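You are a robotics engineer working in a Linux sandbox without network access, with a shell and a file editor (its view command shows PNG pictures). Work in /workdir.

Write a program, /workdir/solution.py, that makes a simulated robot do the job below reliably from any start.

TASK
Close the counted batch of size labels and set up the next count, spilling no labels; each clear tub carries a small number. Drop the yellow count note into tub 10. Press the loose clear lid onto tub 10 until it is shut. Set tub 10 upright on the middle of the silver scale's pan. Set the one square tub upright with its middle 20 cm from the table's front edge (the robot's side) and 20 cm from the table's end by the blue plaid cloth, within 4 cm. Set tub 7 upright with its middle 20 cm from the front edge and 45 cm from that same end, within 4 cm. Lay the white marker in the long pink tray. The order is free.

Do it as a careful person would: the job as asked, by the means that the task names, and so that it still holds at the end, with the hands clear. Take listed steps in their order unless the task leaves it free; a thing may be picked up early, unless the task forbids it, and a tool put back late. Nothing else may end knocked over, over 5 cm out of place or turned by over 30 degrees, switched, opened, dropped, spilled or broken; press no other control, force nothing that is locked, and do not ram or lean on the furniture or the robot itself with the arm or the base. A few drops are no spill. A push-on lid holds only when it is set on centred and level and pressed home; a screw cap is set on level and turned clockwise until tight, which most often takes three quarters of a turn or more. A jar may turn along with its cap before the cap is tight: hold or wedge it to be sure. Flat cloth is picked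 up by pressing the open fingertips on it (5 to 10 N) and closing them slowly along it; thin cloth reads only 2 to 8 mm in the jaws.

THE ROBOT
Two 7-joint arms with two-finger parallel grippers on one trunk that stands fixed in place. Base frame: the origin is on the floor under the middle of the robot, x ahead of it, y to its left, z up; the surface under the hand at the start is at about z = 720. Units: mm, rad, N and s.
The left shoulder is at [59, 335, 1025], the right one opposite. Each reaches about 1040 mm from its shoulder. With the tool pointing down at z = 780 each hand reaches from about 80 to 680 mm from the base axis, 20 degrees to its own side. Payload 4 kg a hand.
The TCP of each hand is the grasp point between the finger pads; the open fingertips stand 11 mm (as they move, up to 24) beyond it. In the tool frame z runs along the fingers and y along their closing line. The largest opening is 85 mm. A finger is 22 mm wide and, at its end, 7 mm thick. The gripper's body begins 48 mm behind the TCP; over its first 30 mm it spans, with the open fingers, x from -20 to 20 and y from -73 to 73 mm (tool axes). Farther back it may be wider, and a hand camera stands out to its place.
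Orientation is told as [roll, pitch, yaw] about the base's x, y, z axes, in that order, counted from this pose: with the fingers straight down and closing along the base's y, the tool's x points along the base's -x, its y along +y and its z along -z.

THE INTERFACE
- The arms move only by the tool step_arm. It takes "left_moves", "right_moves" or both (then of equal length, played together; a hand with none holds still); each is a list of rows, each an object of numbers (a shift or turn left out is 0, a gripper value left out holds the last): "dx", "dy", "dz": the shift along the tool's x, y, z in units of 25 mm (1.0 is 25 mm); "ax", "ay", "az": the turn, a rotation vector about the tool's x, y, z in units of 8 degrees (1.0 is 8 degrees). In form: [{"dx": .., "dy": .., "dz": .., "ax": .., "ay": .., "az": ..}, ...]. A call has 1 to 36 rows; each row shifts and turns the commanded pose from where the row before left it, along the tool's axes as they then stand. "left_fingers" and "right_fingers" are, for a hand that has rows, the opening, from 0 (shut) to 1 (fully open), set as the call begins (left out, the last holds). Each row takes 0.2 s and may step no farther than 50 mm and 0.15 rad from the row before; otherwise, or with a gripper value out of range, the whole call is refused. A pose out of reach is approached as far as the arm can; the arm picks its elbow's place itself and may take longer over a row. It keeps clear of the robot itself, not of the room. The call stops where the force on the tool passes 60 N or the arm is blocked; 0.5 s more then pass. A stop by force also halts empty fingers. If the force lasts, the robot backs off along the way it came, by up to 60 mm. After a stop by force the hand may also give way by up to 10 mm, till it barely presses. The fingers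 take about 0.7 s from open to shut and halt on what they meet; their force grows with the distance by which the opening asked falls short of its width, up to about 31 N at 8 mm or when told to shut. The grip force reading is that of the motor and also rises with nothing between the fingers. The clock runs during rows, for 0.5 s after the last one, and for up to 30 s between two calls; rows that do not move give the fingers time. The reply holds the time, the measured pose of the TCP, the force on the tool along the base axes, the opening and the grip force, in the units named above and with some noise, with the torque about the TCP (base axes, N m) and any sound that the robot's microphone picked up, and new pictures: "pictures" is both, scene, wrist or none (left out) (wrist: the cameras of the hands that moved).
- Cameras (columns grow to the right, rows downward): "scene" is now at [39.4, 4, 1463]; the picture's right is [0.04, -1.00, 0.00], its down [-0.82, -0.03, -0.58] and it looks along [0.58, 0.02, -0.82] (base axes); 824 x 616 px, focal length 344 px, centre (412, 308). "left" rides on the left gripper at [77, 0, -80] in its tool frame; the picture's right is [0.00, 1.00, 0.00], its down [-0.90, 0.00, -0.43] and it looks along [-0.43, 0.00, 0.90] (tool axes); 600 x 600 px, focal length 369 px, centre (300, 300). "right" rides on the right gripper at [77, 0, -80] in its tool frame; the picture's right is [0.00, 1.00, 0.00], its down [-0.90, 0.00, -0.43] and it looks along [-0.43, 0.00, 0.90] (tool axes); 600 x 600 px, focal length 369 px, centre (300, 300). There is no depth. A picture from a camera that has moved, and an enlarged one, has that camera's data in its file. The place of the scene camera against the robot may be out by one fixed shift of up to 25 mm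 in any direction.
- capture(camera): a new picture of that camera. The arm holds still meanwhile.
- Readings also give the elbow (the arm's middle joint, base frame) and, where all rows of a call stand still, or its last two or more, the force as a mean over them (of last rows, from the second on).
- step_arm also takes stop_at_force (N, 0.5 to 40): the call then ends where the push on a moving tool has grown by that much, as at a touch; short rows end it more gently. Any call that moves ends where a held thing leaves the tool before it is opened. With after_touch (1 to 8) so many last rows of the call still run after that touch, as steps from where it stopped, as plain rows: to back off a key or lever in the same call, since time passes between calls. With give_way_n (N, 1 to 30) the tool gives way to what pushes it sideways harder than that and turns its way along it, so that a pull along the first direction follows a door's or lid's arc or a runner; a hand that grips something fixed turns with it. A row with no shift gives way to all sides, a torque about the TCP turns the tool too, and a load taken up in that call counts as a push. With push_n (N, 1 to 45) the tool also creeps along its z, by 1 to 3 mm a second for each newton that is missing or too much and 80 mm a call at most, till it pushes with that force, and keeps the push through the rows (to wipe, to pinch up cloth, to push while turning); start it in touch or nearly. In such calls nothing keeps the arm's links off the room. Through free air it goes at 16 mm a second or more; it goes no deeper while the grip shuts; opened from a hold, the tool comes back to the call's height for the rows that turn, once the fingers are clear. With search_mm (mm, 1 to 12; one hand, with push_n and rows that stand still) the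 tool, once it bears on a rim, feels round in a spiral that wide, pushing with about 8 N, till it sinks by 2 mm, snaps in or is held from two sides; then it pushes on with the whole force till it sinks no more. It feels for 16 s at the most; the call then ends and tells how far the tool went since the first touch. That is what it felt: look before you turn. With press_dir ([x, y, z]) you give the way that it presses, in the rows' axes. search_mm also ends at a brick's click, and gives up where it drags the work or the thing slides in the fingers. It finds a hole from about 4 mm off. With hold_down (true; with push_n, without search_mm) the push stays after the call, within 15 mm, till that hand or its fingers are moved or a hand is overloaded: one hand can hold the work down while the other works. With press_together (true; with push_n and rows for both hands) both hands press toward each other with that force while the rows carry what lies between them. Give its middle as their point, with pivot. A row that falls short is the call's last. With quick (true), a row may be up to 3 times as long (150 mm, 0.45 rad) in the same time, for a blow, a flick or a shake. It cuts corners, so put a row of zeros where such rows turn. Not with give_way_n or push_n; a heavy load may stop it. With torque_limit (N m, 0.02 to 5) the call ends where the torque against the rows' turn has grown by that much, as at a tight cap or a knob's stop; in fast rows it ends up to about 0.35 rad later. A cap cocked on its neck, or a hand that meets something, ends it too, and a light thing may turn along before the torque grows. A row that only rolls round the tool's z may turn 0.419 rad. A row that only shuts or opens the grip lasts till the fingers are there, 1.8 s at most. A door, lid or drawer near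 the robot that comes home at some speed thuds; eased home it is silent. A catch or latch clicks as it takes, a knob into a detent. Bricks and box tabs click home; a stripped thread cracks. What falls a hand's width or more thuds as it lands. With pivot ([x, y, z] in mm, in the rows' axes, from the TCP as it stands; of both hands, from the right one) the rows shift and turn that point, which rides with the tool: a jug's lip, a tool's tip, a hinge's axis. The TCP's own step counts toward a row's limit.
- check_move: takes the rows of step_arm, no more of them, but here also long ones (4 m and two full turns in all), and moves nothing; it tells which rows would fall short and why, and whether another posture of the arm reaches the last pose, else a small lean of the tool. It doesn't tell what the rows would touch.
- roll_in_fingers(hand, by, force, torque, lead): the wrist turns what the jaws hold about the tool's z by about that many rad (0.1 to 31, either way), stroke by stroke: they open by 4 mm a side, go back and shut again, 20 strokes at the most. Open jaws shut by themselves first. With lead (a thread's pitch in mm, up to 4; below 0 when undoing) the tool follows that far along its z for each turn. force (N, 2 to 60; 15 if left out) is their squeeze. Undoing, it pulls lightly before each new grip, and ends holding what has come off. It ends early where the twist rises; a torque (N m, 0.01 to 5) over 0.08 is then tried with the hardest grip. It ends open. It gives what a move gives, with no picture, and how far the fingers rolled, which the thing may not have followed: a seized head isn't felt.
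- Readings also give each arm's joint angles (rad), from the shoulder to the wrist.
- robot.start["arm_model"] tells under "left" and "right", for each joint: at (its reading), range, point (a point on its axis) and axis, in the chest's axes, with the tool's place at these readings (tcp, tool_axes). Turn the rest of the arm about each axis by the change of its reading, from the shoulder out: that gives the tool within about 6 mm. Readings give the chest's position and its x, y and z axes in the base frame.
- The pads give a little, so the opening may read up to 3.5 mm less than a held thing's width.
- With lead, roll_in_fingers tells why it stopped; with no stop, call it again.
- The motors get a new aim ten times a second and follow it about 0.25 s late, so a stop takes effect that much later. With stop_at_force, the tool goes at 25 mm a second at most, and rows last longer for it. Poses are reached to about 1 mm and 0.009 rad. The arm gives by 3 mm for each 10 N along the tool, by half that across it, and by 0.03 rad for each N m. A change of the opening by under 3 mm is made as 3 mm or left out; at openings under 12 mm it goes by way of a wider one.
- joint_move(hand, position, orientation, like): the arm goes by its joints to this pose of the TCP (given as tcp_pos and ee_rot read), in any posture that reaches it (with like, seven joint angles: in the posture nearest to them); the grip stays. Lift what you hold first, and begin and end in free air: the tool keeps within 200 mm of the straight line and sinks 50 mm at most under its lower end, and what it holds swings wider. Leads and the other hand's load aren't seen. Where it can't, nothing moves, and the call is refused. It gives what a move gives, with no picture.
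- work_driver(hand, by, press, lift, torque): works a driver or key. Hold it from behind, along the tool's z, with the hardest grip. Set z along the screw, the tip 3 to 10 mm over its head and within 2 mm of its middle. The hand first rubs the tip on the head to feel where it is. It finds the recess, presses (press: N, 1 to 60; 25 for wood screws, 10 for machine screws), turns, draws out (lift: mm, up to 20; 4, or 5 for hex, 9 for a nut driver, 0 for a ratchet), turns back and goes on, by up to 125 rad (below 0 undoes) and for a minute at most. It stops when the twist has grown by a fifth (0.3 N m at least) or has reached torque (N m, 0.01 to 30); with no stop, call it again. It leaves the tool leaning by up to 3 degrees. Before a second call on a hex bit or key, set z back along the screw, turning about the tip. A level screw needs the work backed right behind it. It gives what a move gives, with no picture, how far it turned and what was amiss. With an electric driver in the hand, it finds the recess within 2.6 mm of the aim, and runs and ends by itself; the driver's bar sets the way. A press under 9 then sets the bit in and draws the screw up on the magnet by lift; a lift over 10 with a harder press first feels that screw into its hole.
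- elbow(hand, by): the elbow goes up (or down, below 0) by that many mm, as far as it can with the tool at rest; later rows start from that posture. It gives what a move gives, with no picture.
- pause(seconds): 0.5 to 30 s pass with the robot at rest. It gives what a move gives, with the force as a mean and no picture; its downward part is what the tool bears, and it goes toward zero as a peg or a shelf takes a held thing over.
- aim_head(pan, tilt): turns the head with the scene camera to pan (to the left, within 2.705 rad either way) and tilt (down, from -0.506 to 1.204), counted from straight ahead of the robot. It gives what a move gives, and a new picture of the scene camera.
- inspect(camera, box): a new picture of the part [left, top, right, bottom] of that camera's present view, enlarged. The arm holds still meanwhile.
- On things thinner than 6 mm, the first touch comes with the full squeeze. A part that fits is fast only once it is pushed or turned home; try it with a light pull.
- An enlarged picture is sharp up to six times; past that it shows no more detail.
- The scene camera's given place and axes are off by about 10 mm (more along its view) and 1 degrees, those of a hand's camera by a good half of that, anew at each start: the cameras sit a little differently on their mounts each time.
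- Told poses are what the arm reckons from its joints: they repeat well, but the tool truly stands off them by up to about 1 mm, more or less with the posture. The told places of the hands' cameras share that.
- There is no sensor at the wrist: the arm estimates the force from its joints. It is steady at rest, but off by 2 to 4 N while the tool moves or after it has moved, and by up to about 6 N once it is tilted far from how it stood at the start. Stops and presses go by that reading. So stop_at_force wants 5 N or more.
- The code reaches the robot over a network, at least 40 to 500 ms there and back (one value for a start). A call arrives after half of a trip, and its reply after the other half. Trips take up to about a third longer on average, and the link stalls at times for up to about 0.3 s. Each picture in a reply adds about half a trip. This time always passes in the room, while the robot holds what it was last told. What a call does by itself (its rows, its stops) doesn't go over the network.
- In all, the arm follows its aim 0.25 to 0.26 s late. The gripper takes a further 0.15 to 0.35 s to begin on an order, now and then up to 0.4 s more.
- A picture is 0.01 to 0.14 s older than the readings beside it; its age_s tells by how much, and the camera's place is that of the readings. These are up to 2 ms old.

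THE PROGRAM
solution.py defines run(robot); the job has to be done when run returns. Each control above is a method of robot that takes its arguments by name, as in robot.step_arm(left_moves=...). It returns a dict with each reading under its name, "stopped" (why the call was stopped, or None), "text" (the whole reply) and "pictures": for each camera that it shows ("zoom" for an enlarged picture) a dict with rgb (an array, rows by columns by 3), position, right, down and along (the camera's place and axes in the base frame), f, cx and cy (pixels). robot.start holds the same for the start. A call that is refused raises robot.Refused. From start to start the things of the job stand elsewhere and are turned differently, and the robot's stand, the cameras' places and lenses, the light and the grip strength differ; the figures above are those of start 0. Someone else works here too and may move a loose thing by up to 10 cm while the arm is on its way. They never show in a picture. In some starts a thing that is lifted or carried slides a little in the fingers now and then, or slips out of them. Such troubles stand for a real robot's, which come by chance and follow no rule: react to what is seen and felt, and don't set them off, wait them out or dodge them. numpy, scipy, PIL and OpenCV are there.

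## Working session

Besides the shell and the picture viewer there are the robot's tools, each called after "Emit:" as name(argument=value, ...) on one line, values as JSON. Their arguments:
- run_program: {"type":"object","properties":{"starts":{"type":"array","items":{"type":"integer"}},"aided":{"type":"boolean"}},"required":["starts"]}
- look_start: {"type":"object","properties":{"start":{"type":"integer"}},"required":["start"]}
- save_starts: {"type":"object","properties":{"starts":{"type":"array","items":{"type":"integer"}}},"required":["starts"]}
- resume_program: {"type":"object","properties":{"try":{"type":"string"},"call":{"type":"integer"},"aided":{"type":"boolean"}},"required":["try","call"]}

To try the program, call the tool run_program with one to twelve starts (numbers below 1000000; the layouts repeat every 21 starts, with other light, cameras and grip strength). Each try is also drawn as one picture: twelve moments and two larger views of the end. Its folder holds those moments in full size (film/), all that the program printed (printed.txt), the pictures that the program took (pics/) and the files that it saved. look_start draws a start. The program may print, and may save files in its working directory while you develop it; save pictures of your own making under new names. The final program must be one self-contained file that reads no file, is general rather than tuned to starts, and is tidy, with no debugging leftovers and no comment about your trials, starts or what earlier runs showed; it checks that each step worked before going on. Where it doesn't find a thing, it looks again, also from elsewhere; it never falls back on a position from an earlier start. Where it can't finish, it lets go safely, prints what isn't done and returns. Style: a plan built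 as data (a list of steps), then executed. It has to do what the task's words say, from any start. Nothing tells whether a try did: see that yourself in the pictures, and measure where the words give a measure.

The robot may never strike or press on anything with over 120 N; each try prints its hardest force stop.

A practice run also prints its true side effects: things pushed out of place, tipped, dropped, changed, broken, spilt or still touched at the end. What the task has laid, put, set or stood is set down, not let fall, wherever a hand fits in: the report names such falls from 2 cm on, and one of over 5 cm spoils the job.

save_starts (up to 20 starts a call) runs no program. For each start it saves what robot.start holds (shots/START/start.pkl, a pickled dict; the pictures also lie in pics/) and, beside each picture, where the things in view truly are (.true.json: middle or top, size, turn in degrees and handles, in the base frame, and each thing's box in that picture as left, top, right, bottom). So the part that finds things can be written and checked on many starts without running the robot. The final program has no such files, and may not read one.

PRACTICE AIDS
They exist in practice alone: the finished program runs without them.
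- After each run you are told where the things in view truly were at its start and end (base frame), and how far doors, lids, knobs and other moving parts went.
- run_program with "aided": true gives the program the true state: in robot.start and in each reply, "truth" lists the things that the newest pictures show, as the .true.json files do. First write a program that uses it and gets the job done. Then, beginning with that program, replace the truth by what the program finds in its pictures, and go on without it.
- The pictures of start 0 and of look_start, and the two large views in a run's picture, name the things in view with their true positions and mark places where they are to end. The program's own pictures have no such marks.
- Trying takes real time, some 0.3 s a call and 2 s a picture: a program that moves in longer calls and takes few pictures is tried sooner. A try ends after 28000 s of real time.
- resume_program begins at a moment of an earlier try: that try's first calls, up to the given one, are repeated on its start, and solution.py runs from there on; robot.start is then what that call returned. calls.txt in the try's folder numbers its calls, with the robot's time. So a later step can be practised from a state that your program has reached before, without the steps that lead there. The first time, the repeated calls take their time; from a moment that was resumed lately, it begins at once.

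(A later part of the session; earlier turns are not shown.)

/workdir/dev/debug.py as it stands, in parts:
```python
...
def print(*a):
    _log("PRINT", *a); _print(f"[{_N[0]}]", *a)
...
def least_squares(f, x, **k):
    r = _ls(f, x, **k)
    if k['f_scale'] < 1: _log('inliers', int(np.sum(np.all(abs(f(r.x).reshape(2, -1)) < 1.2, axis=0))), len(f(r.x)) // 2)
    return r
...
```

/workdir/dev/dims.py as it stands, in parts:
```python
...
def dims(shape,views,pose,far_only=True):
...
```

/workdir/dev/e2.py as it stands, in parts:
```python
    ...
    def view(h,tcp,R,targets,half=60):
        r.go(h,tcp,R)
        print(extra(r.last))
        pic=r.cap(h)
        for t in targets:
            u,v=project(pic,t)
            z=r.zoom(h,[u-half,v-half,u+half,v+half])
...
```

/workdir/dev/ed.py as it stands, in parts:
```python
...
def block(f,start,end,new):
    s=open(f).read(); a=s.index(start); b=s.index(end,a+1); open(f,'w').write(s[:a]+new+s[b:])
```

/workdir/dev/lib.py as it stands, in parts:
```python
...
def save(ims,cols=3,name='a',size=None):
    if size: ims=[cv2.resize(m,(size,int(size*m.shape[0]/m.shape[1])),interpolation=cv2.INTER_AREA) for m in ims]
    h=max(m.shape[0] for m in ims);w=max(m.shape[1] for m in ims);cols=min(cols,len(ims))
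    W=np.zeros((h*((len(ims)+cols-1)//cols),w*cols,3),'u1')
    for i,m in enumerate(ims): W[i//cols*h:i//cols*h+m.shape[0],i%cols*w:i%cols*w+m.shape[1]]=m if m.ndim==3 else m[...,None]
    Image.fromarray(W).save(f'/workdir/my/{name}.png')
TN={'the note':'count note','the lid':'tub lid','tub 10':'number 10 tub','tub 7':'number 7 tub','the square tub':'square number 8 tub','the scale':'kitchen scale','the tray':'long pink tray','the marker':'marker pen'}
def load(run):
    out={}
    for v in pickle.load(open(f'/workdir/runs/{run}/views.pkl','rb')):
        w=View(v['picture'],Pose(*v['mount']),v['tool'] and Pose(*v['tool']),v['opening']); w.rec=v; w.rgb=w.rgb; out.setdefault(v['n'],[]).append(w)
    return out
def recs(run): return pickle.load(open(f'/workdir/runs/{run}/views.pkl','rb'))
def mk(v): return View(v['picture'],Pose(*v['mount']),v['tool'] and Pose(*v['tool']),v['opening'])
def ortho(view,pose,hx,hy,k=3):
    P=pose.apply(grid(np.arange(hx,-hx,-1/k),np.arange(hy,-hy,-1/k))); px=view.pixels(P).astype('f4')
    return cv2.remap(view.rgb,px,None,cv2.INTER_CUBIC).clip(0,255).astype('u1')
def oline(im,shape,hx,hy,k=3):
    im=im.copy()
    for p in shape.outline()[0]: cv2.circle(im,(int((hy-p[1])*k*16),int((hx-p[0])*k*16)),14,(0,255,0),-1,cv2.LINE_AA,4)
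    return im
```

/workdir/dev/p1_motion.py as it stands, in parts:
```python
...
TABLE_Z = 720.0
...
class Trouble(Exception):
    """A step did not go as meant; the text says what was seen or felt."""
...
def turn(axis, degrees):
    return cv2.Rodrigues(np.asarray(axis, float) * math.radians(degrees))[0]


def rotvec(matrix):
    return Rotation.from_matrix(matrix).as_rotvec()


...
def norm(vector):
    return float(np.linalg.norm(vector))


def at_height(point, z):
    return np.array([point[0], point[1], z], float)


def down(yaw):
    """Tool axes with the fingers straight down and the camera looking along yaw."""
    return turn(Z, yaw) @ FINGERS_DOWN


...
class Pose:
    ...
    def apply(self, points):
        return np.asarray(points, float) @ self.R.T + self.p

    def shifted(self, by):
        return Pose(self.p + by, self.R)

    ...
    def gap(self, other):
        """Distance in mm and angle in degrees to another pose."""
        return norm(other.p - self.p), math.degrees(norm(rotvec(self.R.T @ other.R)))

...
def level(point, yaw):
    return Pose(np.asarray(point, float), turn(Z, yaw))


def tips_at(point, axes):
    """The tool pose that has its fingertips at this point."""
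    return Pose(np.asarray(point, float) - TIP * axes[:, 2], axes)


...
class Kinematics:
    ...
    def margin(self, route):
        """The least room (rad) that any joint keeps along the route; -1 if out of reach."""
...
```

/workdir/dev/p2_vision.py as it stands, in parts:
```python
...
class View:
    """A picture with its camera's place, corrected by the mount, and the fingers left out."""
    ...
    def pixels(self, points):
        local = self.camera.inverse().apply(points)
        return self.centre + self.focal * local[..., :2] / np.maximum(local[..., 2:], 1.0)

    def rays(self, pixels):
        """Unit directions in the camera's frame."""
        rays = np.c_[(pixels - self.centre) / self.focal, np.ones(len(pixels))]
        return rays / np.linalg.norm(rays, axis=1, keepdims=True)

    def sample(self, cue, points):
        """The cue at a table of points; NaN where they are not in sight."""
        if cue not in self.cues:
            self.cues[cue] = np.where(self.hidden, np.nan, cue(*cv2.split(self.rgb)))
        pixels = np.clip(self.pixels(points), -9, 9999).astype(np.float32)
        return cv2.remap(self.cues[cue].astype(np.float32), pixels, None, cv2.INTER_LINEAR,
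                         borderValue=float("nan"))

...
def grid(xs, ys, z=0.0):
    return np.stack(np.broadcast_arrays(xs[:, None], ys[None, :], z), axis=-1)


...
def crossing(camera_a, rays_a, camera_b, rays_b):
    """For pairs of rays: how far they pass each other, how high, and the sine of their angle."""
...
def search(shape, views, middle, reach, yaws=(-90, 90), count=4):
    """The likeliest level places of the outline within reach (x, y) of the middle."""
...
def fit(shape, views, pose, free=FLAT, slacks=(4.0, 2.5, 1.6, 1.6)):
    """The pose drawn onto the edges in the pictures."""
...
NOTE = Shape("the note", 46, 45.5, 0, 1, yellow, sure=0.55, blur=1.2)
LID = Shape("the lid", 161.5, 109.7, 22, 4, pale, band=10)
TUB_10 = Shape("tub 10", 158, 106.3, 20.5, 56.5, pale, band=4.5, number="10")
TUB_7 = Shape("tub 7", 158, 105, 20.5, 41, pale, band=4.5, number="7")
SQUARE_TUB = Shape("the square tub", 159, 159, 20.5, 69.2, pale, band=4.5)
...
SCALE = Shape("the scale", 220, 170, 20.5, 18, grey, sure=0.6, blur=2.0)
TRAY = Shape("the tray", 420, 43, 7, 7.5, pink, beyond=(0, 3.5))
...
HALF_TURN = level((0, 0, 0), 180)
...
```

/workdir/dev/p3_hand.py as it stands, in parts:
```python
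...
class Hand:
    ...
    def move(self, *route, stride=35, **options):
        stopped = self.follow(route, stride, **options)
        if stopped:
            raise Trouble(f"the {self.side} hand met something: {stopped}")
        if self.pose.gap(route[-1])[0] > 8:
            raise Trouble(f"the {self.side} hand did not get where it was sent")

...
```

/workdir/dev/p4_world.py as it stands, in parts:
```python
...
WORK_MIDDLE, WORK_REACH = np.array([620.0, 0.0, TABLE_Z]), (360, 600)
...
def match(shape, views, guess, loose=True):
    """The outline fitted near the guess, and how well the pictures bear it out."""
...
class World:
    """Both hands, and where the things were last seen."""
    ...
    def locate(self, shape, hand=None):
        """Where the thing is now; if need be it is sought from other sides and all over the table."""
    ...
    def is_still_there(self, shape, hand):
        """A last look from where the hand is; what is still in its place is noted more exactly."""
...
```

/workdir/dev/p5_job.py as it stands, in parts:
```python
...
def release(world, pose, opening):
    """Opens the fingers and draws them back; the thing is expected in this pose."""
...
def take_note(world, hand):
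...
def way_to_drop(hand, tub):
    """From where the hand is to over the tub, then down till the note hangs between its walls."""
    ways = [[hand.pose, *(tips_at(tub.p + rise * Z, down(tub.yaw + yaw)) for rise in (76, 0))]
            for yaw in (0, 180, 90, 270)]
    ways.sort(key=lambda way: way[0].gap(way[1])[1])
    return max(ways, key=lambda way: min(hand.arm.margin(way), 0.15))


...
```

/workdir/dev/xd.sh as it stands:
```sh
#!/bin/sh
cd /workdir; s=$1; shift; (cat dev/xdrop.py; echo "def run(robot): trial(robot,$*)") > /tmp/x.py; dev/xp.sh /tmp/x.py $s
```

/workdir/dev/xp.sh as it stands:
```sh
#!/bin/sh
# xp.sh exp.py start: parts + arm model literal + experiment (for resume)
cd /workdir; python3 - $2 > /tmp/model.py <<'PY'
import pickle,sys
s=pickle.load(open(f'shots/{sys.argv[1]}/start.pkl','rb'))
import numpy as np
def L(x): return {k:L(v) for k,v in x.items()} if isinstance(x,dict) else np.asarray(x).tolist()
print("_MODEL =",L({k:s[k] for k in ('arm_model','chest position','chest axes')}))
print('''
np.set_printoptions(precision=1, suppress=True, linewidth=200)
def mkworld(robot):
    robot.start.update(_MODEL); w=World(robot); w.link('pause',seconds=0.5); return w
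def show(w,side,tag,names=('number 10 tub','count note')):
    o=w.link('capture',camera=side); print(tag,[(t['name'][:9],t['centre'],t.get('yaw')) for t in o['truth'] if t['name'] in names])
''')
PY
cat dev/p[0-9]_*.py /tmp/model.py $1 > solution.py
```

Emit:
resume_program(try="021_start4", call=136, aided=true)

```text
start 4: the program ran to its end; ended at 330 s after 16 calls; force stops 0; side effects: none; picture: runs/031_start4/film.png
truly, at the start (base frame, mm): count note middle [540.0, 210.0, 721.0], its own corners [[511.0, 223.0, 722.0], [526.0, 182.0, 722.0], [569.0, 197.0, 720.0], [554.0, 238.0, 720.0]], 100% lying open; number 10 tub middle [564.0, 5.0, 749.0], turned 91.0 degrees; kitchen scale pan top [488.0, -350.0, 738.0], turned -90.0 degrees; marker pen middle [734.0, -42.0, 727.0], turned -37.0 degrees; pen tray top [625.0, -285.0, 724.0], turned -90.0 degrees; number 7 tub middle [828.0, -134.0, 742.0], turned -101.0 degrees; square number 8 tub middle [750.0, 156.0, 756.0], turned -90.0 degrees; tub lid middle [500.0, -170.0, 723.0], turned -90.0 degrees; kitchen scale middle [470.0, -350.0, 729.0], turned -90.0 degrees; kitchen scale tare button middle [384.0, -405.0, 739.0], slid to -0.0 (shut 0.0, open 2.0); long pink tray middle [625.0, -285.0, 725.0], turned -90.0 degrees; xxxl size label middle [692.0, 132.0, 728.0], its own corners [[698.0, 144.0, 730.0], [686.0, 143.0, 725.0], [685.0, 120.0, 726.0], [698.0, 120.0, 733.0]], 100% lying open; count slip middle [626.0, -103.0, 724.0], its own corners [[615.0, -95.0, 725.0], [620.0, -116.0, 725.0], [638.0, -112.0, 725.0], [633.0, -90.0, 725.0]], 100% lying open; xxxl size label middle [698.0, 124.0, 729.0], its own corners [[694.0, 137.0, 727.0], [707.0, 135.0, 731.0],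 [703.0, 111.0, 731.0], [690.0, 113.0, 728.0]], 100% lying open; xxxl size label middle [700.0, 164.0, 729.0], its own corners [[709.0, 174.0, 730.0], [695.0, 177.0, 729.0], [691.0, 153.0, 728.0], [704.0, 151.0, 730.0]], 100% lying open; xxl size label middle [701.0, 148.0, 727.0], its own corners [[703.0, 134.0, 726.0], [690.0, 140.0, 725.0], [699.0, 162.0, 728.0], [712.0, 156.0, 728.0]], 100% lying open
truly, at the end (base frame, mm): count note middle [595.0, 8.0, 734.0], its own corners [[573.0, 30.0, 742.0], [615.0, 32.0, 728.0], [616.0, -14.0, 726.0], [575.0, -16.0, 740.0]], 100% lying open; number 10 tub middle [564.0, 5.0, 749.0], turned 91.0 degrees; kitchen scale pan top [488.0, -350.0, 738.0], turned -90.0 degrees; marker pen middle [734.0, -42.0, 727.0], turned -37.0 degrees; pen tray top [625.0, -285.0, 724.0], turned -90.0 degrees; number 7 tub middle [828.0, -134.0, 742.0], turned -101.0 degrees; square number 8 tub middle [750.0, 156.0, 756.0], turned -90.0 degrees; count slip middle [626.0, -103.0, 724.0], its own corners [[615.0, -95.0, 725.0], [620.0, -116.0, 725.0], [638.0, -112.0, 725.0], [633.0, -90.0, 725.0]], 100% lying open; tub lid middle [500.0, -170.0, 723.0], turned -90.0 degrees; tape tag middle [683.0, -90.0, 721.0], turned -72.0 degrees; xxxl size label middle [692.0, 132.0, 728.0], its own corners [[698.0, 144.0, 730.0], [686.0, 143.0, 725.0], [685.0, 120.0, 726.0], [698.0, 120.0, 733.0]], 100% lying open; xxxl size label middle [698.0, 124.0, 729.0], its own corners [[694.0, 137.0, 727.0], [707.0, 135.0, 731.0], [703.0, 111.0, 731.0], [690.0, 113.0, 728.0]], 100% lying open; xxxl size label middle [706.0, 115.0, 727.0], its own corners [[715.0, 125.0, 728.0], [702.0, 128.0, 726.0], [697.0, 105.0, 726.0], [710.0, 102.0, 727.0]], 100%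 lying open; xxxl size label middle [699.0, 126.0, 728.0], its own corners [[709.0, 117.0, 730.0], [712.0, 131.0, 730.0], [690.0, 135.0, 725.0], [687.0, 122.0, 725.0]], 100% lying open; xxxl size label middle [719.0, 107.0, 730.0], its own corners [[730.0, 116.0, 730.0], [732.0, 103.0, 730.0], [709.0, 98.0, 729.0], [706.0, 112.0, 731.0]], 100% lying open; xxxl size label middle [720.0, 111.0, 729.0], its own corners [[733.0, 106.0, 728.0], [731.0, 120.0, 730.0], [708.0, 116.0, 731.0], [709.0, 103.0, 728.0]], 100% lying open
truly, parts that move: kitchen scale tare button slides from 0 (shut) to 2 (open) mm: -0 at the start, -0 to -0 on the way, -0 at the end
held tub [0. 0.] 0 note [[-3, -22, 52], [-32, -23, 19], [-34, 23, 18], [-5, 24, 51]]
open tub [0. 0.] 0 note [[-9, -25, 22], [-51, -26, 8], [-52, 20, 5], [-10, 21, 20]]
back tub [0. 0.] 0 note [[-9, -25, 22], [-51, -26, 8], [-52, 20, 6], [-11, 21, 20]]
up tub [0. 0.] 0 note [[-9, -25, 22], [-51, -26, 8], [-52, 20, 6], [-11, 21, 20]]
3 tub [0. 0.] 0 note [[-9, -25, 22], [-51, -26, 8], [-52, 20, 6], [-11, 21, 20]]
10 tub [0. 0.] 0 note [[-9, -25, 22], [-51, -26, 8], [-52, 20, 6], [-11, 21, 20]]
```

```bash
cd /workdir; dev/xd.sh 4 "38,10,-8,18"
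```

```text
(no output)
```

Emit:
resume_program(try="021_start4", call=136, aided=true)

```text
start 4: the program ran to its end; ended at 329 s after 16 calls; force stops 0; side effects: none; picture: runs/032_start4/film.png
truly, at the start (base frame, mm): count note middle [540.0, 210.0, 721.0], its own corners [[511.0, 223.0, 722.0], [526.0, 182.0, 722.0], [569.0, 197.0, 720.0], [554.0, 238.0, 720.0]], 100% lying open; number 10 tub middle [564.0, 5.0, 749.0], turned 91.0 degrees; kitchen scale pan top [488.0, -350.0, 738.0], turned -90.0 degrees; marker pen middle [734.0, -42.0, 727.0], turned -37.0 degrees; pen tray top [625.0, -285.0, 724.0], turned -90.0 degrees; number 7 tub middle [828.0, -134.0, 742.0], turned -101.0 degrees; square number 8 tub middle [750.0, 156.0, 756.0], turned -90.0 degrees; tub lid middle [500.0, -170.0, 723.0], turned -90.0 degrees; kitchen scale middle [470.0, -350.0, 729.0], turned -90.0 degrees; kitchen scale tare button middle [384.0, -405.0, 739.0], slid to -0.0 (shut 0.0, open 2.0); long pink tray middle [625.0, -285.0, 725.0], turned -90.0 degrees; xxxl size label middle [692.0, 132.0, 728.0], its own corners [[698.0, 144.0, 730.0], [686.0, 143.0, 725.0], [685.0, 120.0, 726.0], [698.0, 120.0, 733.0]], 100% lying open; count slip middle [626.0, -103.0, 724.0], its own corners [[615.0, -95.0, 725.0], [620.0, -116.0, 725.0], [638.0, -112.0, 725.0], [633.0, -90.0, 725.0]], 100% lying open; xxxl size label middle [698.0, 124.0, 729.0], its own corners [[694.0, 137.0, 727.0], [707.0, 135.0, 731.0], [703.0, 111.0, 731.0], [690.0, 113.0, 728.0]], 100% lying open; xxxl size label middle [700.0, 164.0, 729.0], its own corners [[709.0, 174.0, 730.0], [695.0, 177.0, 729.0], [691.0, 153.0, 728.0], [704.0, 151.0, 730.0]], 100%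 lying open; xxl size label middle [701.0, 148.0, 727.0], its own corners [[703.0, 134.0, 726.0], [690.0, 140.0, 725.0], [699.0, 162.0, 728.0], [712.0, 156.0, 728.0]], 100% lying open
truly, at the end (base frame, mm): count note middle [568.0, 7.0, 741.0], its own corners [[551.0, 34.0, 736.0], [594.0, 25.0, 736.0], [585.0, -20.0, 745.0], [542.0, -11.0, 745.0]], 100% lying open; number 10 tub middle [565.0, 5.0, 749.0], turned 91.0 degrees; kitchen scale pan top [488.0, -350.0, 738.0], turned -90.0 degrees; marker pen middle [734.0, -42.0, 727.0], turned -37.0 degrees; pen tray top [625.0, -285.0, 724.0], turned -90.0 degrees; number 7 tub middle [828.0, -134.0, 742.0], turned -101.0 degrees; square number 8 tub middle [750.0, 156.0, 756.0], turned -90.0 degrees; count slip middle [626.0, -103.0, 724.0], its own corners [[615.0, -95.0, 725.0], [620.0, -116.0, 725.0], [638.0, -112.0, 725.0], [633.0, -90.0, 725.0]], 100% lying open; tub lid middle [500.0, -170.0, 723.0], turned -90.0 degrees; tape tag middle [683.0, -90.0, 721.0], turned -72.0 degrees; xxxl size label middle [692.0, 132.0, 728.0], its own corners [[698.0, 144.0, 730.0], [686.0, 143.0, 725.0], [685.0, 120.0, 726.0], [698.0, 120.0, 733.0]], 100% lying open; xxxl size label middle [698.0, 124.0, 729.0], its own corners [[694.0, 137.0, 727.0], [707.0, 135.0, 731.0], [703.0, 111.0, 731.0], [690.0, 113.0, 728.0]], 100% lying open; xxxl size label middle [706.0, 115.0, 727.0], its own corners [[715.0, 125.0, 728.0], [702.0, 128.0, 726.0], [697.0, 105.0, 726.0], [710.0, 102.0, 727.0]], 100% lying open; xxxl size label middle [719.0, 107.0, 730.0], its own corners [[730.0, 116.0, 730.0], [732.0, 103.0, 730.0], [709.0, 98.0, 729.0], [706.0, 112.0, 731.0]], 100% lying open; xxxl size label middle [720.0, 111.0, 729.0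], its own corners [[733.0, 106.0, 728.0], [731.0, 120.0, 730.0], [708.0, 116.0, 731.0], [709.0, 103.0, 728.0]], 100% lying open; xxl size label middle [701.0, 148.0, 727.0], its own corners [[703.0, 134.0, 726.0], [690.0, 140.0, 725.0], [699.0, 162.0, 728.0], [712.0, 156.0, 728.0]], 100% lying open
truly, parts that move: kitchen scale tare button slides from 0 (shut) to 2 (open) mm: -0 at the start, -0 to -0 on the way, -0 at the end
held tub [0. 0.] 0 note [[17, -21, 55], [-10, -23, 21], [-13, 23, 20], [15, 25, 54]]
open tub [1. 0.] 0 note [[15, -28, 16], [-29, -19, 16], [-21, 25, 25], [23, 17, 25]]
back tub [1. 0.] 0 note [[13, -29, 16], [-29, -19, 16], [-20, 25, 25], [23, 16, 25]]
up tub [1. 0.] 0 note [[13, -29, 16], [-29, -19, 16], [-20, 25, 25], [23, 16, 25]]
3 tub [1. 0.] 0 note [[13, -29, 16], [-29, -19, 16], [-20, 25, 25], [23, 16, 25]]
10 tub [1. 0.] 0 note [[13, -29, 16], [-29, -19, 16], [-20, 25, 25], [23, 16, 25]]
```

```bash
cd /workdir; python3 - <<'E'
exec(open('dev/ed.py').read())
block(p5,'def way_to_drop','def note_is_in_tub','''def way_to_drop(hand, tub):
    """From where the hand is to over the tub, then down aslant till the note meets the labels.

    Let go like that, it falls flat onto them instead of cutting in between them."""
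    ways = []
    for end, flip in product((tub, tub @ HALF_TURN), (90, -90)):
        drop = end @ tips_at((8, 0, -8.5), turn(Y, 39) @ down(flip))
        ways.append([hand.pose, end @ tips_at(76 * Z, down(flip)), drop.shifted(55 * Z), drop])
    ways.sort(key=lambda way: way[0].gap(way[1])[1])
    return max(ways, key=lambda way: min(hand.arm.margin(way), 0.25))


def drop_note(world):
    hand = world.hands[int(world.side < 0)]
    tub = world.locate(TUB_10, hand)
    take_note(world, hand)
    hand.move(way_to_drop(hand, tub)[1], stride=25)
    if not world.is_still_there(TUB_10, hand):
        world.locate(TUB_10, hand)
    tub = world.where[TUB_10]
    way = way_to_drop(hand, tub)
    hand.move(*way[1:3], stride=25)
    hand.move(way[3], stride=10, stop_at_force=8)
    if hand.opening < 0.5:
        hand.taken_at = None
        raise Trouble("the note is no longer in the jaws")
    release(world, level(at_height(tub.p, TABLE_Z + NOTE.height), 0), 18)


''')
E
cat dev/ed.py; cat > /tmp/t.py <<'E'
exec(open('dev/lib.py').read())
s=pickle.load(open('shots/4/start.pkl','rb'))
class R: start=s; Refused=Exception
class H(Hand):
    pose=None
w=World(R); h=H(w.link,'left')
for dx,dy in ((0,0),(100,-50),(100,50),(0,50)):
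  h.pose=Pose(np.array([380.+dx,360+dy,850]),down(180))
  for x,y in ((370,20),(440,-60),(520,50),(600,-40),(400,140)):
    out=[]
    for yaw in range(0,180,15):
        way=way_to_drop(h,level((x+dx,y+dy,776.5),yaw)); out.append(h.arm.margin(way))
    print(dx,dy,x,y,np.array(out))
E
python3 /tmp/t.py
```

```text
p1,p2,p3,p4,p5=[f'/workdir/dev/{x}.py' for x in ('p1_motion','p2_vision','p3_hand','p4_world','p5_job')]
def sub(f,a,b,n=1):
    s=open(f).read(); assert s.count(a)>=1,(f,a); open(f,'w').write(s.replace(a,b) if n==0 else s.replace(a,b,n))
def block(f,start,end,new):
    s=open(f).read(); a=s.index(start); b=s.index(end,a+1); open(f,'w').write(s[:a]+new+s[b:])
0 0 370 20 [0.36 0.36 0.36 0.36 0.36 0.36 0.28 0.26 0.22 0.22 0.26 0.35]
0 0 440 -60 [0.36 0.34 0.36 0.36 0.36 0.36 0.36 0.36 0.3  0.25 0.27 0.36]
0 0 520 50 [0.36 0.36 0.36 0.36 0.36 0.36 0.36 0.36 0.36 0.28 0.27 0.27]
0 0 600 -40 [0.36 0.36 0.36 0.36 0.36 0.36 0.36 0.36 0.36 0.36 0.36 0.36]
0 0 400 140 [0.36 0.36 0.36 0.36 0.36 0.36 0.33 0.36 0.36 0.36 0.36 0.36]
100 -50 370 20 [0.55 0.26 0.53 0.67 0.67 0.67 0.64 0.47 0.33 0.26 0.27 0.4 ]
100 -50 440 -60 [0.48 0.48 0.48 0.28 0.48 0.49 0.49 0.49 0.49 0.49 0.35 0.48]
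100 -50 520 50 [0.49 0.49 0.49 0.49 0.37 0.49 0.49 0.5  0.5  0.5  0.5  0.31]
100 -50 600 -40 [-1. -1. -1. -1. -1. -1. -1. -1. -1. -1. -1. -1.]
100 -50 400 140 [0.28 0.44 0.44 0.67 0.67 0.67 0.67 0.48 0.31 0.2  0.15 0.18]
100 50 370 20 [0.27 0.33 0.54 0.67 0.67 0.67 0.57 0.38 0.24 0.13 0.1  0.15]
100 50 440 -60 [0.62 0.69 0.69 0.53 0.69 0.69 0.69 0.67 0.52 0.42 0.4  0.49]
100 50 520 50 [0.56 0.67 0.69 0.69 0.47 0.69 0.69 0.69 0.69 0.56 0.47 0.46]
100 50 600 -40 [-0.2  -0.2  -0.19 -0.21 -1.   -0.2  -0.2  -0.2  -0.2  -0.2  -0.2  -0.2 ]
100 50 400 140 [0.2  0.31 0.41 0.61 0.69 0.69 0.69 0.49 0.3  0.2  0.15 0.14]
0 50 370 20 [0.36 0.36 0.36 0.36 0.36 0.35 0.35 0.35 0.33 0.32 0.35 0.35]
0 50 440 -60 [0.38 0.38 0.38 0.38 0.38 0.38 0.38 0.35 0.24 0.18 0.2  0.29]
0 50 520 50 [0.3  0.38 0.38 0.38 0.38 0.38 0.38 0.38 0.37 0.25 0.19 0.21]
0 50 600 -40 [0.38 0.38 0.38 0.38 0.38 0.38 0.38 0.38 0.38 0.38 0.38 0.33]
0 50 400 140 [0.38 0.38 0.38 0.38 0.38 0.38 0.36 0.38 0.38 0.38 0.38 0.38]
```

```bash
cd /workdir; dev/lg.sh 021_start17 120 260 f | head -50; cat dev/v2.py | head -40
```

```text
[121] fit the marker [677.4 48.6 727] yaw 52.4 s 0.98 v 1.00 ERR [-6.6 -9.4] -0.6 truez 727.0 
[127] fit the marker [678.3 49.9 727] yaw 52.5 s 0.98 v 0.98 ERR [-5.7 -8.1] -0.5 truez 727.0 
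[145] fit the tray [573.4 -184.6 727.5] yaw -90.9 s 0.88 v 1.00 ERR [-0.6 0.4] 0.1 truez 725.0 
[147] fit the marker [573.2 -202.7 731] yaw 88.9 s 0.93 v 1.00 ERR [0.2 -12.7] -0.1 truez 731.0 
[147] ===== set tub 10 on the scale
[151] fit the scale [421.9 -253 738] yaw 180.0 s 0.53 v 0.93 ERR [1.9 -3] -0.0 truez 729.0 
[154] fit the scale [417.1 -249.2 738] yaw 180.0 s 0.50 v 1.00 
[183] fit the scale [443.2 -223.9 738] yaw -89.9 s 0.54 v 0.78 ERR [23.2 26.1] 0.1 truez 729.0 
[185] fit the scale [419 -248.3 738] yaw 0.0 s 0.55 v 0.91 ERR [-1 1.7] 0.0 truez 729.0 
[187] fit the scale [423.2 -248.6 738] yaw -0.0 s 0.51 v 0.96 ERR [3.2 1.4] -0.0 truez 729.0 
[190] fit the scale [417.3 -248.7 738] yaw 179.9 s 0.51 v 1.00 ERR [-2.7 1.3] -0.1 truez 729.0 
[192] fit the scale [421.8 -248.7 738] yaw -0.0 s 0.55 v 0.89 ERR [1.8 1.3] -0.0 truez 729.0 
[195] fit the scale [417.1 -249.3 738] yaw -0.1 s 0.51 v 1.00 ERR [-2.9 0.7] -0.1 truez 729.0 
[197] fit the scale [417.5 -248.9 738] yaw -0.1 s 0.54 v 0.88 ERR [-2.5 1.1] -0.1 truez 729.0 
[199] fit the scale [416.9 -248.1 738] yaw 180.0 s 0.51 v 0.97 ERR [-3.1 1.9] -0.0 truez 729.0 
[201] fit the scale [417.6 -249.5 738] yaw -0.1 s 0.54 v 0.98 ERR [-2.4 0.5] -0.1 truez 729.0 
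[203] fit the scale [417.2 -248.9 738] yaw 180.0 s 0.50 v 1.00 
[205] fit the scale [416.9 -250 738] yaw -1.6 s 0.55 v 0.95 ERR [-3.1 -0] -1.6 truez 729.0 
[207] fit the scale [417 -248.5 738] yaw -0.0 s 0.50 v 1.00 
[209] fit the scale [418.5 -248.4 738] yaw -0.0 s 0.53 v 0.92 ERR [-1.5 1.6] -0.0 truez 729.0 
[211] fit the scale [416.6 -247.9 738] yaw 180.0 s 0.51 v 0.97 ERR [-3.4 2.1] -0.0 truez 729.0 
[213] fit the scale [443.1 -277.4 738] yaw 89.8 s 0.56 v 0.76 ERR [23.1 -27.4] -0.2 truez 729.0 
[215] fit the scale [417.7 -249.4 738] yaw -0.1 s 0.60 v 0.98 ERR [-2.3 0.6] -0.1 truez 729.0 
[217] fit the scale [416.8 -248.8 738] yaw -0.0 s 0.52 v 1.00 ERR [-3.2 1.2] -0.0 truez 729.0 
[219] fit the scale [419.2 -249.8 738] yaw -2.7 s 0.59 v 0.92 ERR [-0.8 0.2] -2.7 truez 729.0 
[221] fit the scale [416.8 -250.6 738] yaw 178.3 s 0.54 v 0.97 ERR [-3.2 -0.6] -1.7 truez 729.0 
[223] fit the scale [442.5 -277.2 738] yaw 89.9 s 0.67 v 0.68 ERR [22.5 -27.2] -0.1 truez 729.0 
[225] fit the scale [417.7 -249.7 738] yaw -0.1 s 0.52 v 0.98 ERR [-2.3 0.3] -0.1 truez 729.0 
[227] fit the scale [416.9 -248.9 738] yaw 179.9 s 0.50 v 1.00 
[227] PRINT set tub 10 on the scale: the scale is not to be seen
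[227] ===== set the square tub in its place
[230] fit the square tub [700.9 255.3 792.4] yaw -90.0 tilt 3.4 s 0.83 v 1.00 ERR [1.9 -1.7] 0.0 truez 756.0 
[232] fit the square tub [702.4 257.1 794.9] yaw 0.3 tilt 2.4 s 0.85 v 1.00 ERR [3.4 0.1] 0.3 truez 756.0 
[235] fit the square tub [698.7 257.2 792.3] yaw -90.3 tilt 0.9 s 1.00 v 0.83 ERR [-0.3 0.2] -0.3 truez 756.0 
[250] fit the square tub [480 347.3 789.2] yaw -90.2 s 1.00 v 1.00 ERR [0 0.3] -0.2 truez 756.0 
[250] ===== set tub 7 in its place
[253] fit tub 7 [779 -33.7 763.3] yaw -10.9 tilt 0.5 s 0.99 v 1.00 ERR [1 0.3] 0.1 truez 742.0 
[257] number 7
[257] PRINT set tub 7 in its place: the place for tub 7 is taken
[257] ===== drop the note into tub 10
[257] ===== press the lid onto tub 10
[257] ===== lay the marker in the tray
[260] fit the tray [574.5 -186 727.5] yaw -90.8 s 0.85 v 1.00 ERR [0.5 -1] 0.2 truez 725.0 
exec(open('dev/lib.py').read())
src=open('dev/dims.py').read(); exec(src[src.index('def dims'):src.index("R=recs")])
M=pickle.load(open('dev/mounts.pkl','rb'))
def mnt(x): return Pose(np.array(x[:3]),cv2.Rodrigues(np.radians(x[3:6]))[0])
for st in (8,3,17,4,11,0):
    log=pickle.load(open(f'runs/012_start{st}/log.pkl','rb'))
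    tr={t['name']:t for l in log for t in l[5]}
    V=[View(l[2],mnt(M[st,l[1]]),Pose(l[3],l[4])) for l in log]
    T=tr[TN[TRAY.name]]; g=level((*T['centre'][:2],730),T['yaw']+180 if abs(wrap(T['yaw'],180))>45 else T['yaw']+90)
    print(st,T['centre'],T['size'],T['yaw'],dims(TRAY,V,g))
    s=''
    for v in V:
        q=fit(TRAY,[v],g); sp=support(TRAY,[v],q)
        if sp[1]>.8: s+=f' | {(q.p-g.p)[:2].round(1)} s{sp[0]:.2f} g{v.grain(g.p):.1f}'
    print('   ',s)
```

```bash
cd /workdir; grep -E "inliers|mount|table|survey" runs/021_start17/log.txt; python3 - <<'E'
exec(open('dev/lib.py').read())
ims=[]
for run,ns,P in (('021_start17',(151,154),level((420,-250,738),180)),('021_start0',None,level((420,-300,738),180))):
    R=recs(run)
    if ns is None: ns=[v['n'] for v in R if any(f[0]=='the scale' for f in v['fits'])][:1]
    for v in R:
        if v['n'] in ns:
            w=mk(v); im=ortho(w,P,130,105,2); ims.append(oline(im,SCALE,130,105,2))
            pts=P.apply(grid(np.arange(130,-130,-.5),np.arange(105,-105,-.5))); ims.append((255*np.nan_to_num(w.sample(grey,pts))).astype('u1'))
save([ims[k] for k in (0,2,4,1,3,5)],3)
E
```

```text
[0] ===== look over the table
[14] inliers 169 382
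[27] inliers 45 194
[27] mount left [ 9.2  6.2 12.4] [-0.  -0.6  0.6]
[27] mount right [ 1.7 -0.3 -1.6] [-0.4  0.5  0.3]
[27] table [282.5 549.7 720. ] -0.37 1
[27] survey the note [489.4 310.1 721. ] 19.5
[27] survey the lid [450.6 -70.2 724. ] -0.1
[27] survey tub 10 [440.8  94.9 776.5] 85.2
[27] survey tub 7 [778.3 -35.3 761. ] -11.2
[27] survey the square tub [699.4 257.  789.2] -89.9
[27] survey the scale [ 420.4 -250.1  738. ] 180.0
[27] survey the tray [ 575.7 -185.5  727.5] -90.1
[27] survey the marker [677.   47.7 727. ] 52.4
```

View /workdir/my/a.png

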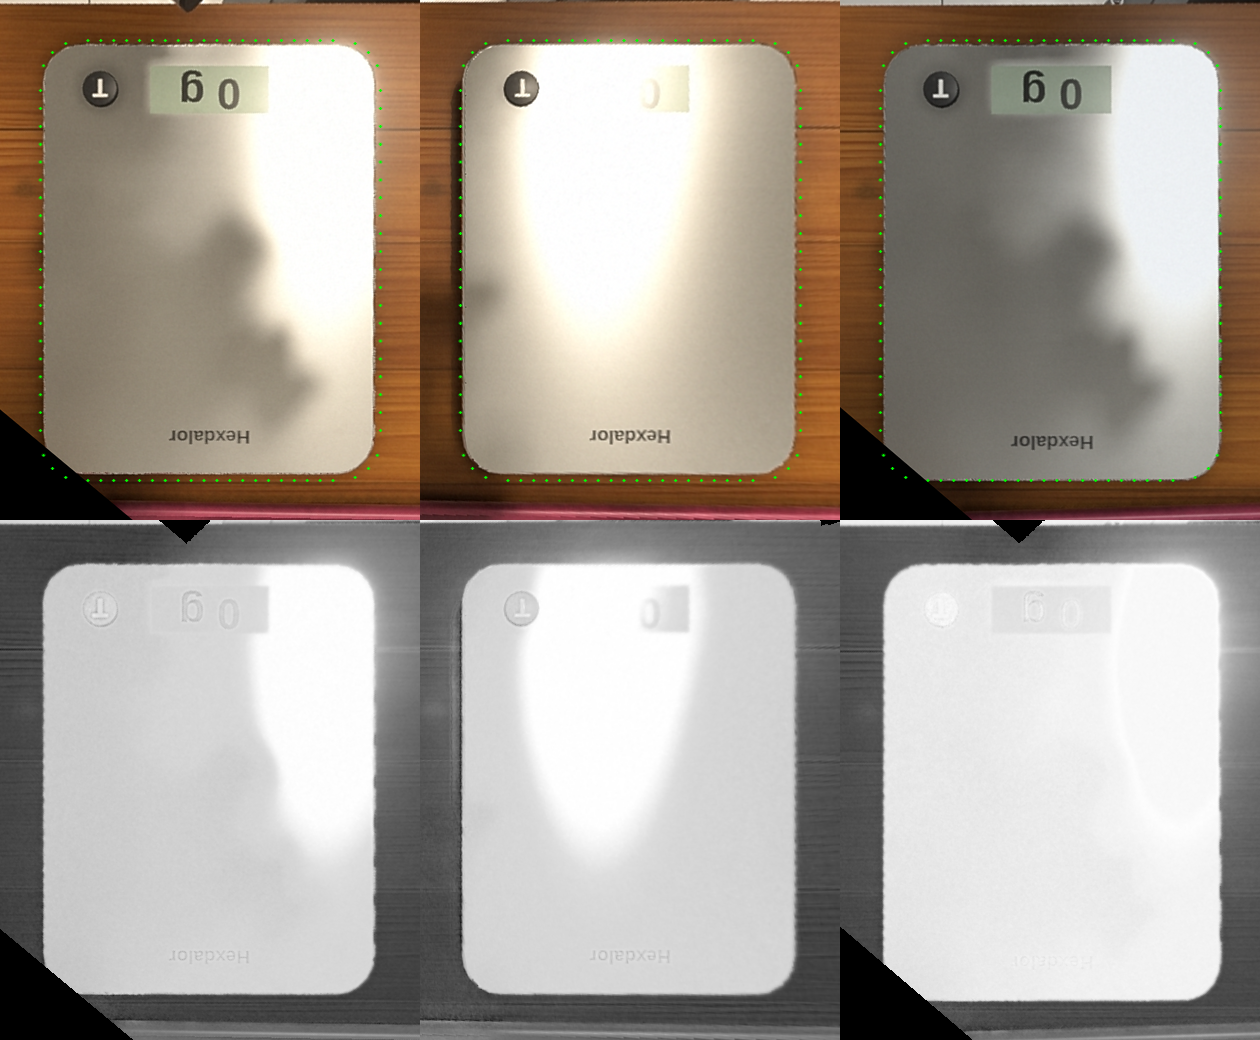

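```bash
cd /workdir; grep -h inliers runs/0{14,15,21}*/log.txt | tr '\n' ' '; cat dev/c5.py; python3 - <<'E'
exec(open('dev/lib.py').read())
R=recs('021_start17')
save([v['picture']['rgb'] for v in R[:10]],5,size=300)
E
```

```text
[14] inliers 112 303 [27] inliers 99 264 [14] inliers 169 382 [27] inliers 45 194 [14] inliers 315 608 [27] inliers 132 290 exec(open('dev/lib.py').read())
import inspect
src=open('dev/p2_vision.py').read()
def variant(mask):
    s=src[src.index('def landmarks'):src.index('def crossing')]
    if mask: s=s.replace("known = cv2.erode(np.isfinite(plan).astype(np.uint8)","known = cv2.erode((cv2.blur(np.nan_to_num(view.sample(wooden, points)),(5,5)) > 0.4).astype(np.uint8)")
    exec(s,globals())
sets=[]
for run in ('015_start0','015_start8'):
    R=recs(run)
    for k,sg in ((0,1),(5,-1)):
        mp=R[k]['mount'][0]
        al=[v for v in R if v['tool'] and np.allclose(v['mount'][0],mp) and v['opening']>80]
        sets.append((run,sg,[v['picture'] for v in R[k:k+5]],[v['picture'] for v in al[:5]+al[5::max(1,(len(al)-5)//9)]]))
for run,sg,P,A in sets:
    for mask,PP in ((0,P),(1,P),(1,A)):
        variant(mask); t=time.time()
        try: m=find_mount([View(p) for p in PP],WORK_MIDDLE+150*sg*Y); print(run,sg,mask,len(PP),m.p,np.degrees(rotvec(m.R)),round(time.time()-t))
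        except Trouble as e: print(run,sg,mask,e)
```

View /workdir/my/a.png

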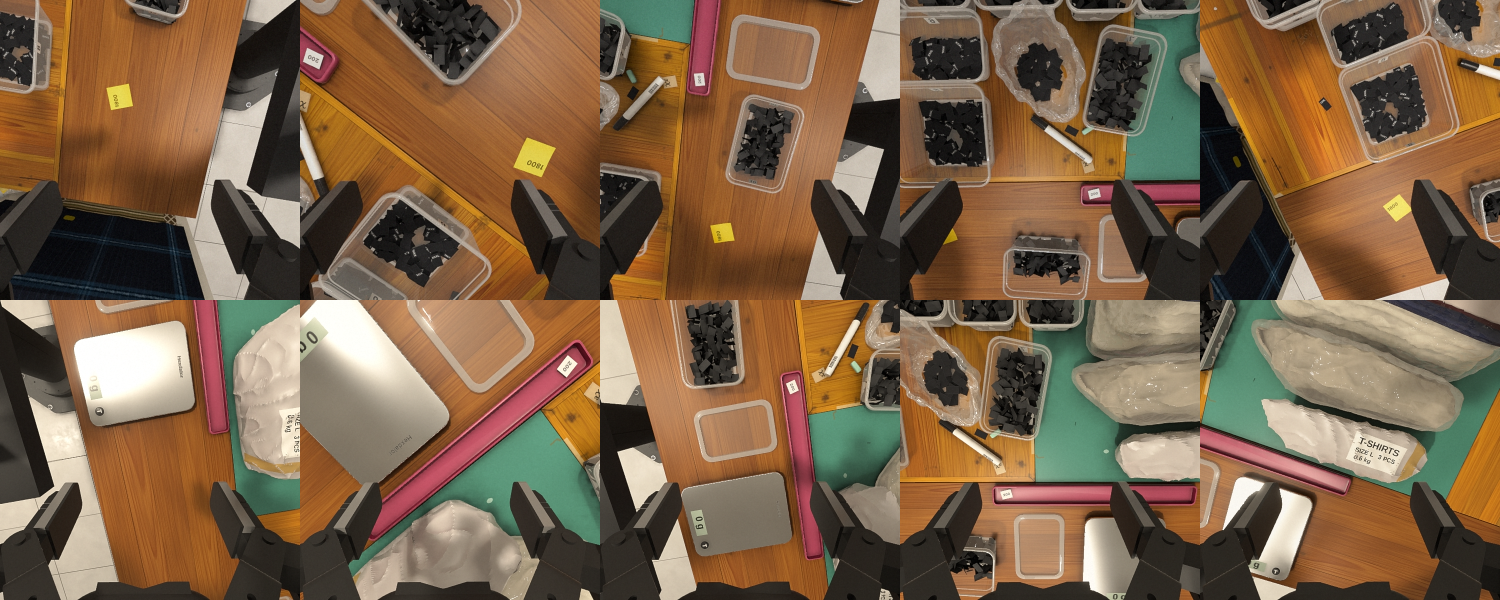

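```bash
cd /workdir; cat > dev/c6.py <<'E'
exec(open('dev/lib.py').read())
def landmarks2(view):
    xs, ys = np.arange(-330, 330, 0.8), np.arange(-520, 520, 0.8)
    points = grid(620 + xs, ys, TABLE_Z)
    plan = view.sample(bright, points)
    wood = cv2.blur(np.nan_to_num(view.sample(wooden, points)), (5, 5)) > 0.4
    wood = cv2.erode(wood.astype(np.uint8), np.ones((15, 15), np.uint8))
    plan = np.nan_to_num(plan, nan=4.5)
    plan = np.clip(128 + 300 * (plan - cv2.GaussianBlur(plan, (0, 0), 10)), 0, 255)
    sift = cv2.SIFT_create(3000, 3, 0.01, 12, 1.6, True)
    marks, descriptions = sift.detectAndCompute(plan.astype(np.uint8), wood)
    places = points[0, 0] + 0.8 * np.array([(mark.pt[1], mark.pt[0], 0) for mark in marks])
    return places, view.rays(view.pixels(places)), descriptions
def find_mounts(views, hands, near=None):
    pairs=[]
    for (i,a,(pa,ra,ma)),(j,b,(pb,rb,mb)) in combinations([(h,v.camera,landmarks2(v)) for h,v in zip(hands,views)],2):
        if near:
            mask=(np.linalg.norm(pa[:,None,:2]-pb[None,:,:2],axis=2)<near).astype('u1')
            kn=[m for m in cv2.BFMatcher().knnMatch(ma,mb,k=2,mask=mask) if len(m)==2]
        else: kn=cv2.BFMatcher().knnMatch(ma,mb,k=2)
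        m=np.array([(x.queryIdx,x.trainIdx) for x,y in kn if x.distance<0.8*y.distance],int).reshape(-1,2)
        ra,rb=ra[m[:,0]],rb[m[:,1]]
        miss,height,sine=crossing(a,ra,b,rb)
        ok=(abs(miss)<35)&(abs(height-20)*sine<45)&(sine>0.08)
        pairs.append((i,a,ra[ok],j,b,rb[ok]))
    mount=lambda x:Pose(x[:3],cv2.Rodrigues(np.radians(x[3:]))[0])
    def errors(x):
        M=[mount(x[:6]),mount(x[6:])]
        met=[crossing(a@M[i],ra,b@M[j],rb) for i,a,ra,j,b,rb in pairs]
        return np.concatenate([m for m,_,_ in met]+[h*s for _,h,s in met])
    x,limit=np.zeros(12),np.array([30,30,35,3,3,3.0]*2)
    for scale in (6,2,0.7): x=least_squares(errors,x,loss='cauchy',f_scale=scale,bounds=(-limit,limit),x_scale=limit).x
    inl=np.all(abs(errors(x).reshape(2,-1))<1.2,axis=0); kind=np.concatenate([[i+j]*len(ra) for i,a,ra,j,b,rb in pairs])
    return [mount(x[:6]),mount(x[6:])],[int(inl[kind==k].sum()) for k in range(3)]
SH={s.name:s for s in (LID,TUB_10,TUB_7,SQUARE_TUB,TRAY,SCALE)}
def evaluate(R,mounts):
    out=[[],[]]
    for v in R[10:]:
        if not v['tool']: continue
        h=int(not np.allclose(v['mount'][0],R[0]['mount'][0]))
        fs=[f for f in v['fits'] if f[0] in SH and f[3][0]>0.5 and f[3][1]>0.8]
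        if not fs: continue
        f=max(fs,key=lambda f:f[3][0]); s=SH[f[0]]; t=v['truth'].get(TN[f[0]])
        if not t or norm(np.array(t['centre'][:2])-f[1][:2])>6 or t['centre'][2]>757 or (s is SCALE and len([o for o in out[h] if o[3]==0])>1): continue
        w=View(v['picture'],mounts[h],Pose(*v['tool']),v['opening'])
        p=fit(s,[w],level((*t['centre'][:2],720+s.height),Pose(f[1],f[2]).yaw),[0,1,2,5],(5,4,3,2,1.6,1.6))
        out[h].append([*(p.p-[*t['centre'][:2],720+s.height]),s is not SCALE])
    return ' | '.join(f"n{len(o)} rms {np.sqrt((np.array(o)[:,:2]**2).sum(1).mean()):.1f} dz {np.median(np.array(o)[:,2]):.1f}" if o else '-' for o in out)
if __name__=='__main__':
  for run in sys.argv[1:]:
    R=recs(run); V=[View(v['picture']) for v in R[:10]]
    old=[Pose(*R[0]['mount']),Pose(*R[5]['mount'])]
    f=lambda M:' '.join(str(np.r_[m.p,np.degrees(rotvec(m.R))].round(1)) for m in M)
    print(run,'old',f(old),evaluate(R,old))
    for near in (None,60):
        t=time.time(); M,n=find_mounts(V,[0]*5+[1]*5,near); t=time.time()-t
        print('   ',near,n,round(t),f(M),evaluate(R,M))
E
python3 dev/c6.py 021_start17 021_start0 & python3 dev/c6.py 021_start4 015_start8 > /tmp/o2; wait; cat /tmp/o2
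```

```text
021_start17 old [ 9.2  6.2 12.4 -0.  -0.6  0.6] [ 1.7 -0.3 -1.6 -0.4  0.5  0.3] n12 rms 1.0 dz 2.0 | n6 rms 1.1 dz -3.7
    None [161, 59, 41] 6 [ 9.5  6.  12.6 -0.1 -0.7  0.7] [ 2.1  2.3 -5.3  0.1  0.3  0.3] n12 rms 1.0 dz 1.7 | n6 rms 0.6 dz 0.5
    60 [212, 86, 56] 6 [ 9.3  5.7 12.6 -0.1 -0.6  0.7] [ 2.1  2.1 -5.2  0.1  0.3  0.3] n12 rms 1.0 dz 1.6 | n6 rms 0.6 dz 0.4
021_start0 old [ 7.3 -3.4  6.1  0.2 -0.5  0.5] [-1.7  1.   2.1 -0.1 -0.2  0.6] n10 rms 0.8 dz 0.9 | n9 rms 1.9 dz 1.2
    None [115, 55, 91] 6 [ 7.6 -2.7  6.2  0.2 -0.6  0.4] [-2.5  0.2  2.2 -0.3 -0.1  0.6] n10 rms 0.9 dz 0.9 | n9 rms 1.8 dz 0.9
    60 [155, 66, 108] 7 [ 7.  -3.3  6.   0.2 -0.5  0.4] [-1.9  0.   2.3 -0.3 -0.2  0.6] n10 rms 0.9 dz 1.0 | n9 rms 1.8 dz 0.7
021_start4 old [-6.8 -6.7 -4.8  0.4  0.4  0.5] [ 0.2  1.9 -1.2  0.  -0.2 -0.3] n5 rms 0.7 dz 0.9 | n5 rms 1.7 dz 1.0
    None [271, 126, 120] 6 [-7.4 -6.7 -5.1  0.5  0.5  0.4] [ 0.1  0.9 -1.1 -0.2 -0.3 -0.4] n5 rms 0.7 dz 1.2 | n5 rms 1.6 dz 0.7
    60 [360, 151, 155] 6 [-7.3 -6.7 -5.   0.4  0.4  0.4] [ 0.4  0.7 -1.  -0.2 -0.3 -0.5] n5 rms 0.7 dz 1.2 | n5 rms 1.7 dz 0.6
015_start8 old [ 0.  -2.   2.1 -0.4 -0.9  0.1] [-3.3 -0.3 -8.8  0.6  0.  -0.7] n14 rms 1.0 dz -0.2 | n15 rms 0.9 dz 0.6
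    None [229, 127, 102] 6 [-1.2 -1.8  1.  -0.4 -0.8  0. ] [-3.  -0.5 -8.3  0.5 -0.  -0.8] n14 rms 1.0 dz 0.8 | n15 rms 0.8 dz 0.2
    60 [302, 162, 130] 6 [-1.1 -1.8  1.1 -0.4 -0.8  0. ] [-3.2 -0.9 -8.4  0.4 -0.  -0.8] n14 rms 1.0 dz 0.7 | n15 rms 0.7 dz 0.2
```

```bash
cd /workdir; cat > /tmp/t.py <<'E'
import sys; sys.argv=['x']
exec(open('dev/c6.py').read())
src=open('dev/dims.py').read(); exec(src[src.index('def dims'):src.index("R=recs")])
for run in ('021_start4','021_start17','021_start0'):
    R=recs(run); M,n=find_mounts([View(v['picture']) for v in R[:10]],[0]*5+[1]*5,60)
    V=[View(v['picture'],M[k//5],Pose(*v['tool']),v['opening']) for k,v in enumerate(R[:10])]
    C=[v for v in R[10:] if any(f[0]=='the scale' and f[3][1]>.8 for f in v['fits'])][:3]
    for v in C:
        t=v['truth']['kitchen scale']; print(run,'scale',dims(SCALE,[View(v['picture'],M[1],Pose(*v['tool']),v['opening'])],level((*t['centre'][:2],738),0)))
    for shape in (TUB_10,TUB_7,SQUARE_TUB):
        gs=search(shape,V,WORK_MIDDLE+shape.height*Z,WORK_REACH,count=6)
        print(shape.name,[(p.p[:2].round().tolist(),round(s,2)) for p,s in (match(shape,V,g,loose=False) for g in gs)])
E
python3 /tmp/t.py
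```

```text
tub 10 [([564.0, 4.0], 0.86), ([882.0, 158.0], 0.92), ([428.0, 588.0], 0.87), ([541.0, 4.0], 0.48), ([596.0, 5.0], 0.49), ([783.0, 161.0], 0.56)]
tub 7 [([828.0, -135.0], 0.97), ([885.0, 154.0], 0.53), ([862.0, -141.0], 0.63), ([808.0, -104.0], 0.54), ([860.0, -114.0], 0.58), ([401.0, 587.0], 0.5)]
the square tub [([749.0, 156.0], 0.78), ([749.0, 125.0], 0.43), ([778.0, 156.0], 0.56), ([905.0, 152.0], 0.67), ([436.0, 548.0], 0.48), ([720.0, 156.0], 0.59)]
021_start17 scale L 219.8 W 169.0 r 19.9 z 17.0 pos [ 420.06 -250.84] mad 0.10
021_start17 scale L 219.5 W 169.4 r 20.3 z 16.8 pos [ 419.98 -250.96] mad 0.01
021_start17 scale L 219.7 W 169.2 r 20.1 z 17.1 pos [ 420.53 -250.54] mad 0.04
tub 10 [([441.0, 95.0], 0.99), ([706.0, 284.0], 0.48), ([443.0, 122.0], 0.55), ([680.0, 258.0], 0.48), ([832.0, 255.0], 0.77), ([438.0, 64.0], 0.54)]
tub 7 [([779.0, -35.0], 0.98), ([839.0, 255.0], 0.65), ([808.0, -40.0], 0.6), ([439.0, 93.0], 0.5), ([279.0, 590.0], 0.69), ([689.0, 580.0], 0.62)]
the square tub [([699.0, 257.0], 0.86), ([800.0, 255.0], 0.55), ([856.0, 255.0], 0.74), ([470.0, 93.0], 0.52), ([731.0, 257.0], 0.58), ([673.0, 257.0], 0.56)]
021_start0 scale L 219.4 W 169.0 r 20.4 z 16.7 pos [ 421.08 -299.25] mad 0.05
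021_start0 scale L 219.1 W 169.1 r 19.9 z 16.4 pos [ 421.73 -298.97] mad 0.20
021_start0 scale L 219.4 W 168.9 r 20.1 z 16.5 pos [ 421.17 -299.43] mad 0.19
tub 10 [([491.0, 40.0], 0.9), ([268.0, 588.0], 0.74), ([827.0, 210.0], 0.61), ([513.0, 40.0], 0.63), ([460.0, 40.0], 0.44), ([276.0, 568.0], 0.65)]
tub 7 [([779.0, -83.0], 0.99), ([680.0, 533.0], 0.7), ([836.0, 208.0], 0.5), ([266.0, 597.0], 0.69), ([807.0, -89.0], 0.62), ([801.0, -114.0], 0.45)]
the square tub [([700.0, 207.0], 0.93), ([795.0, 206.0], 0.34), ([397.0, 587.0], 0.61), ([494.0, 586.0], 0.67), ([444.0, 586.0], 0.62), ([734.0, 207.0], 0.52)]
```

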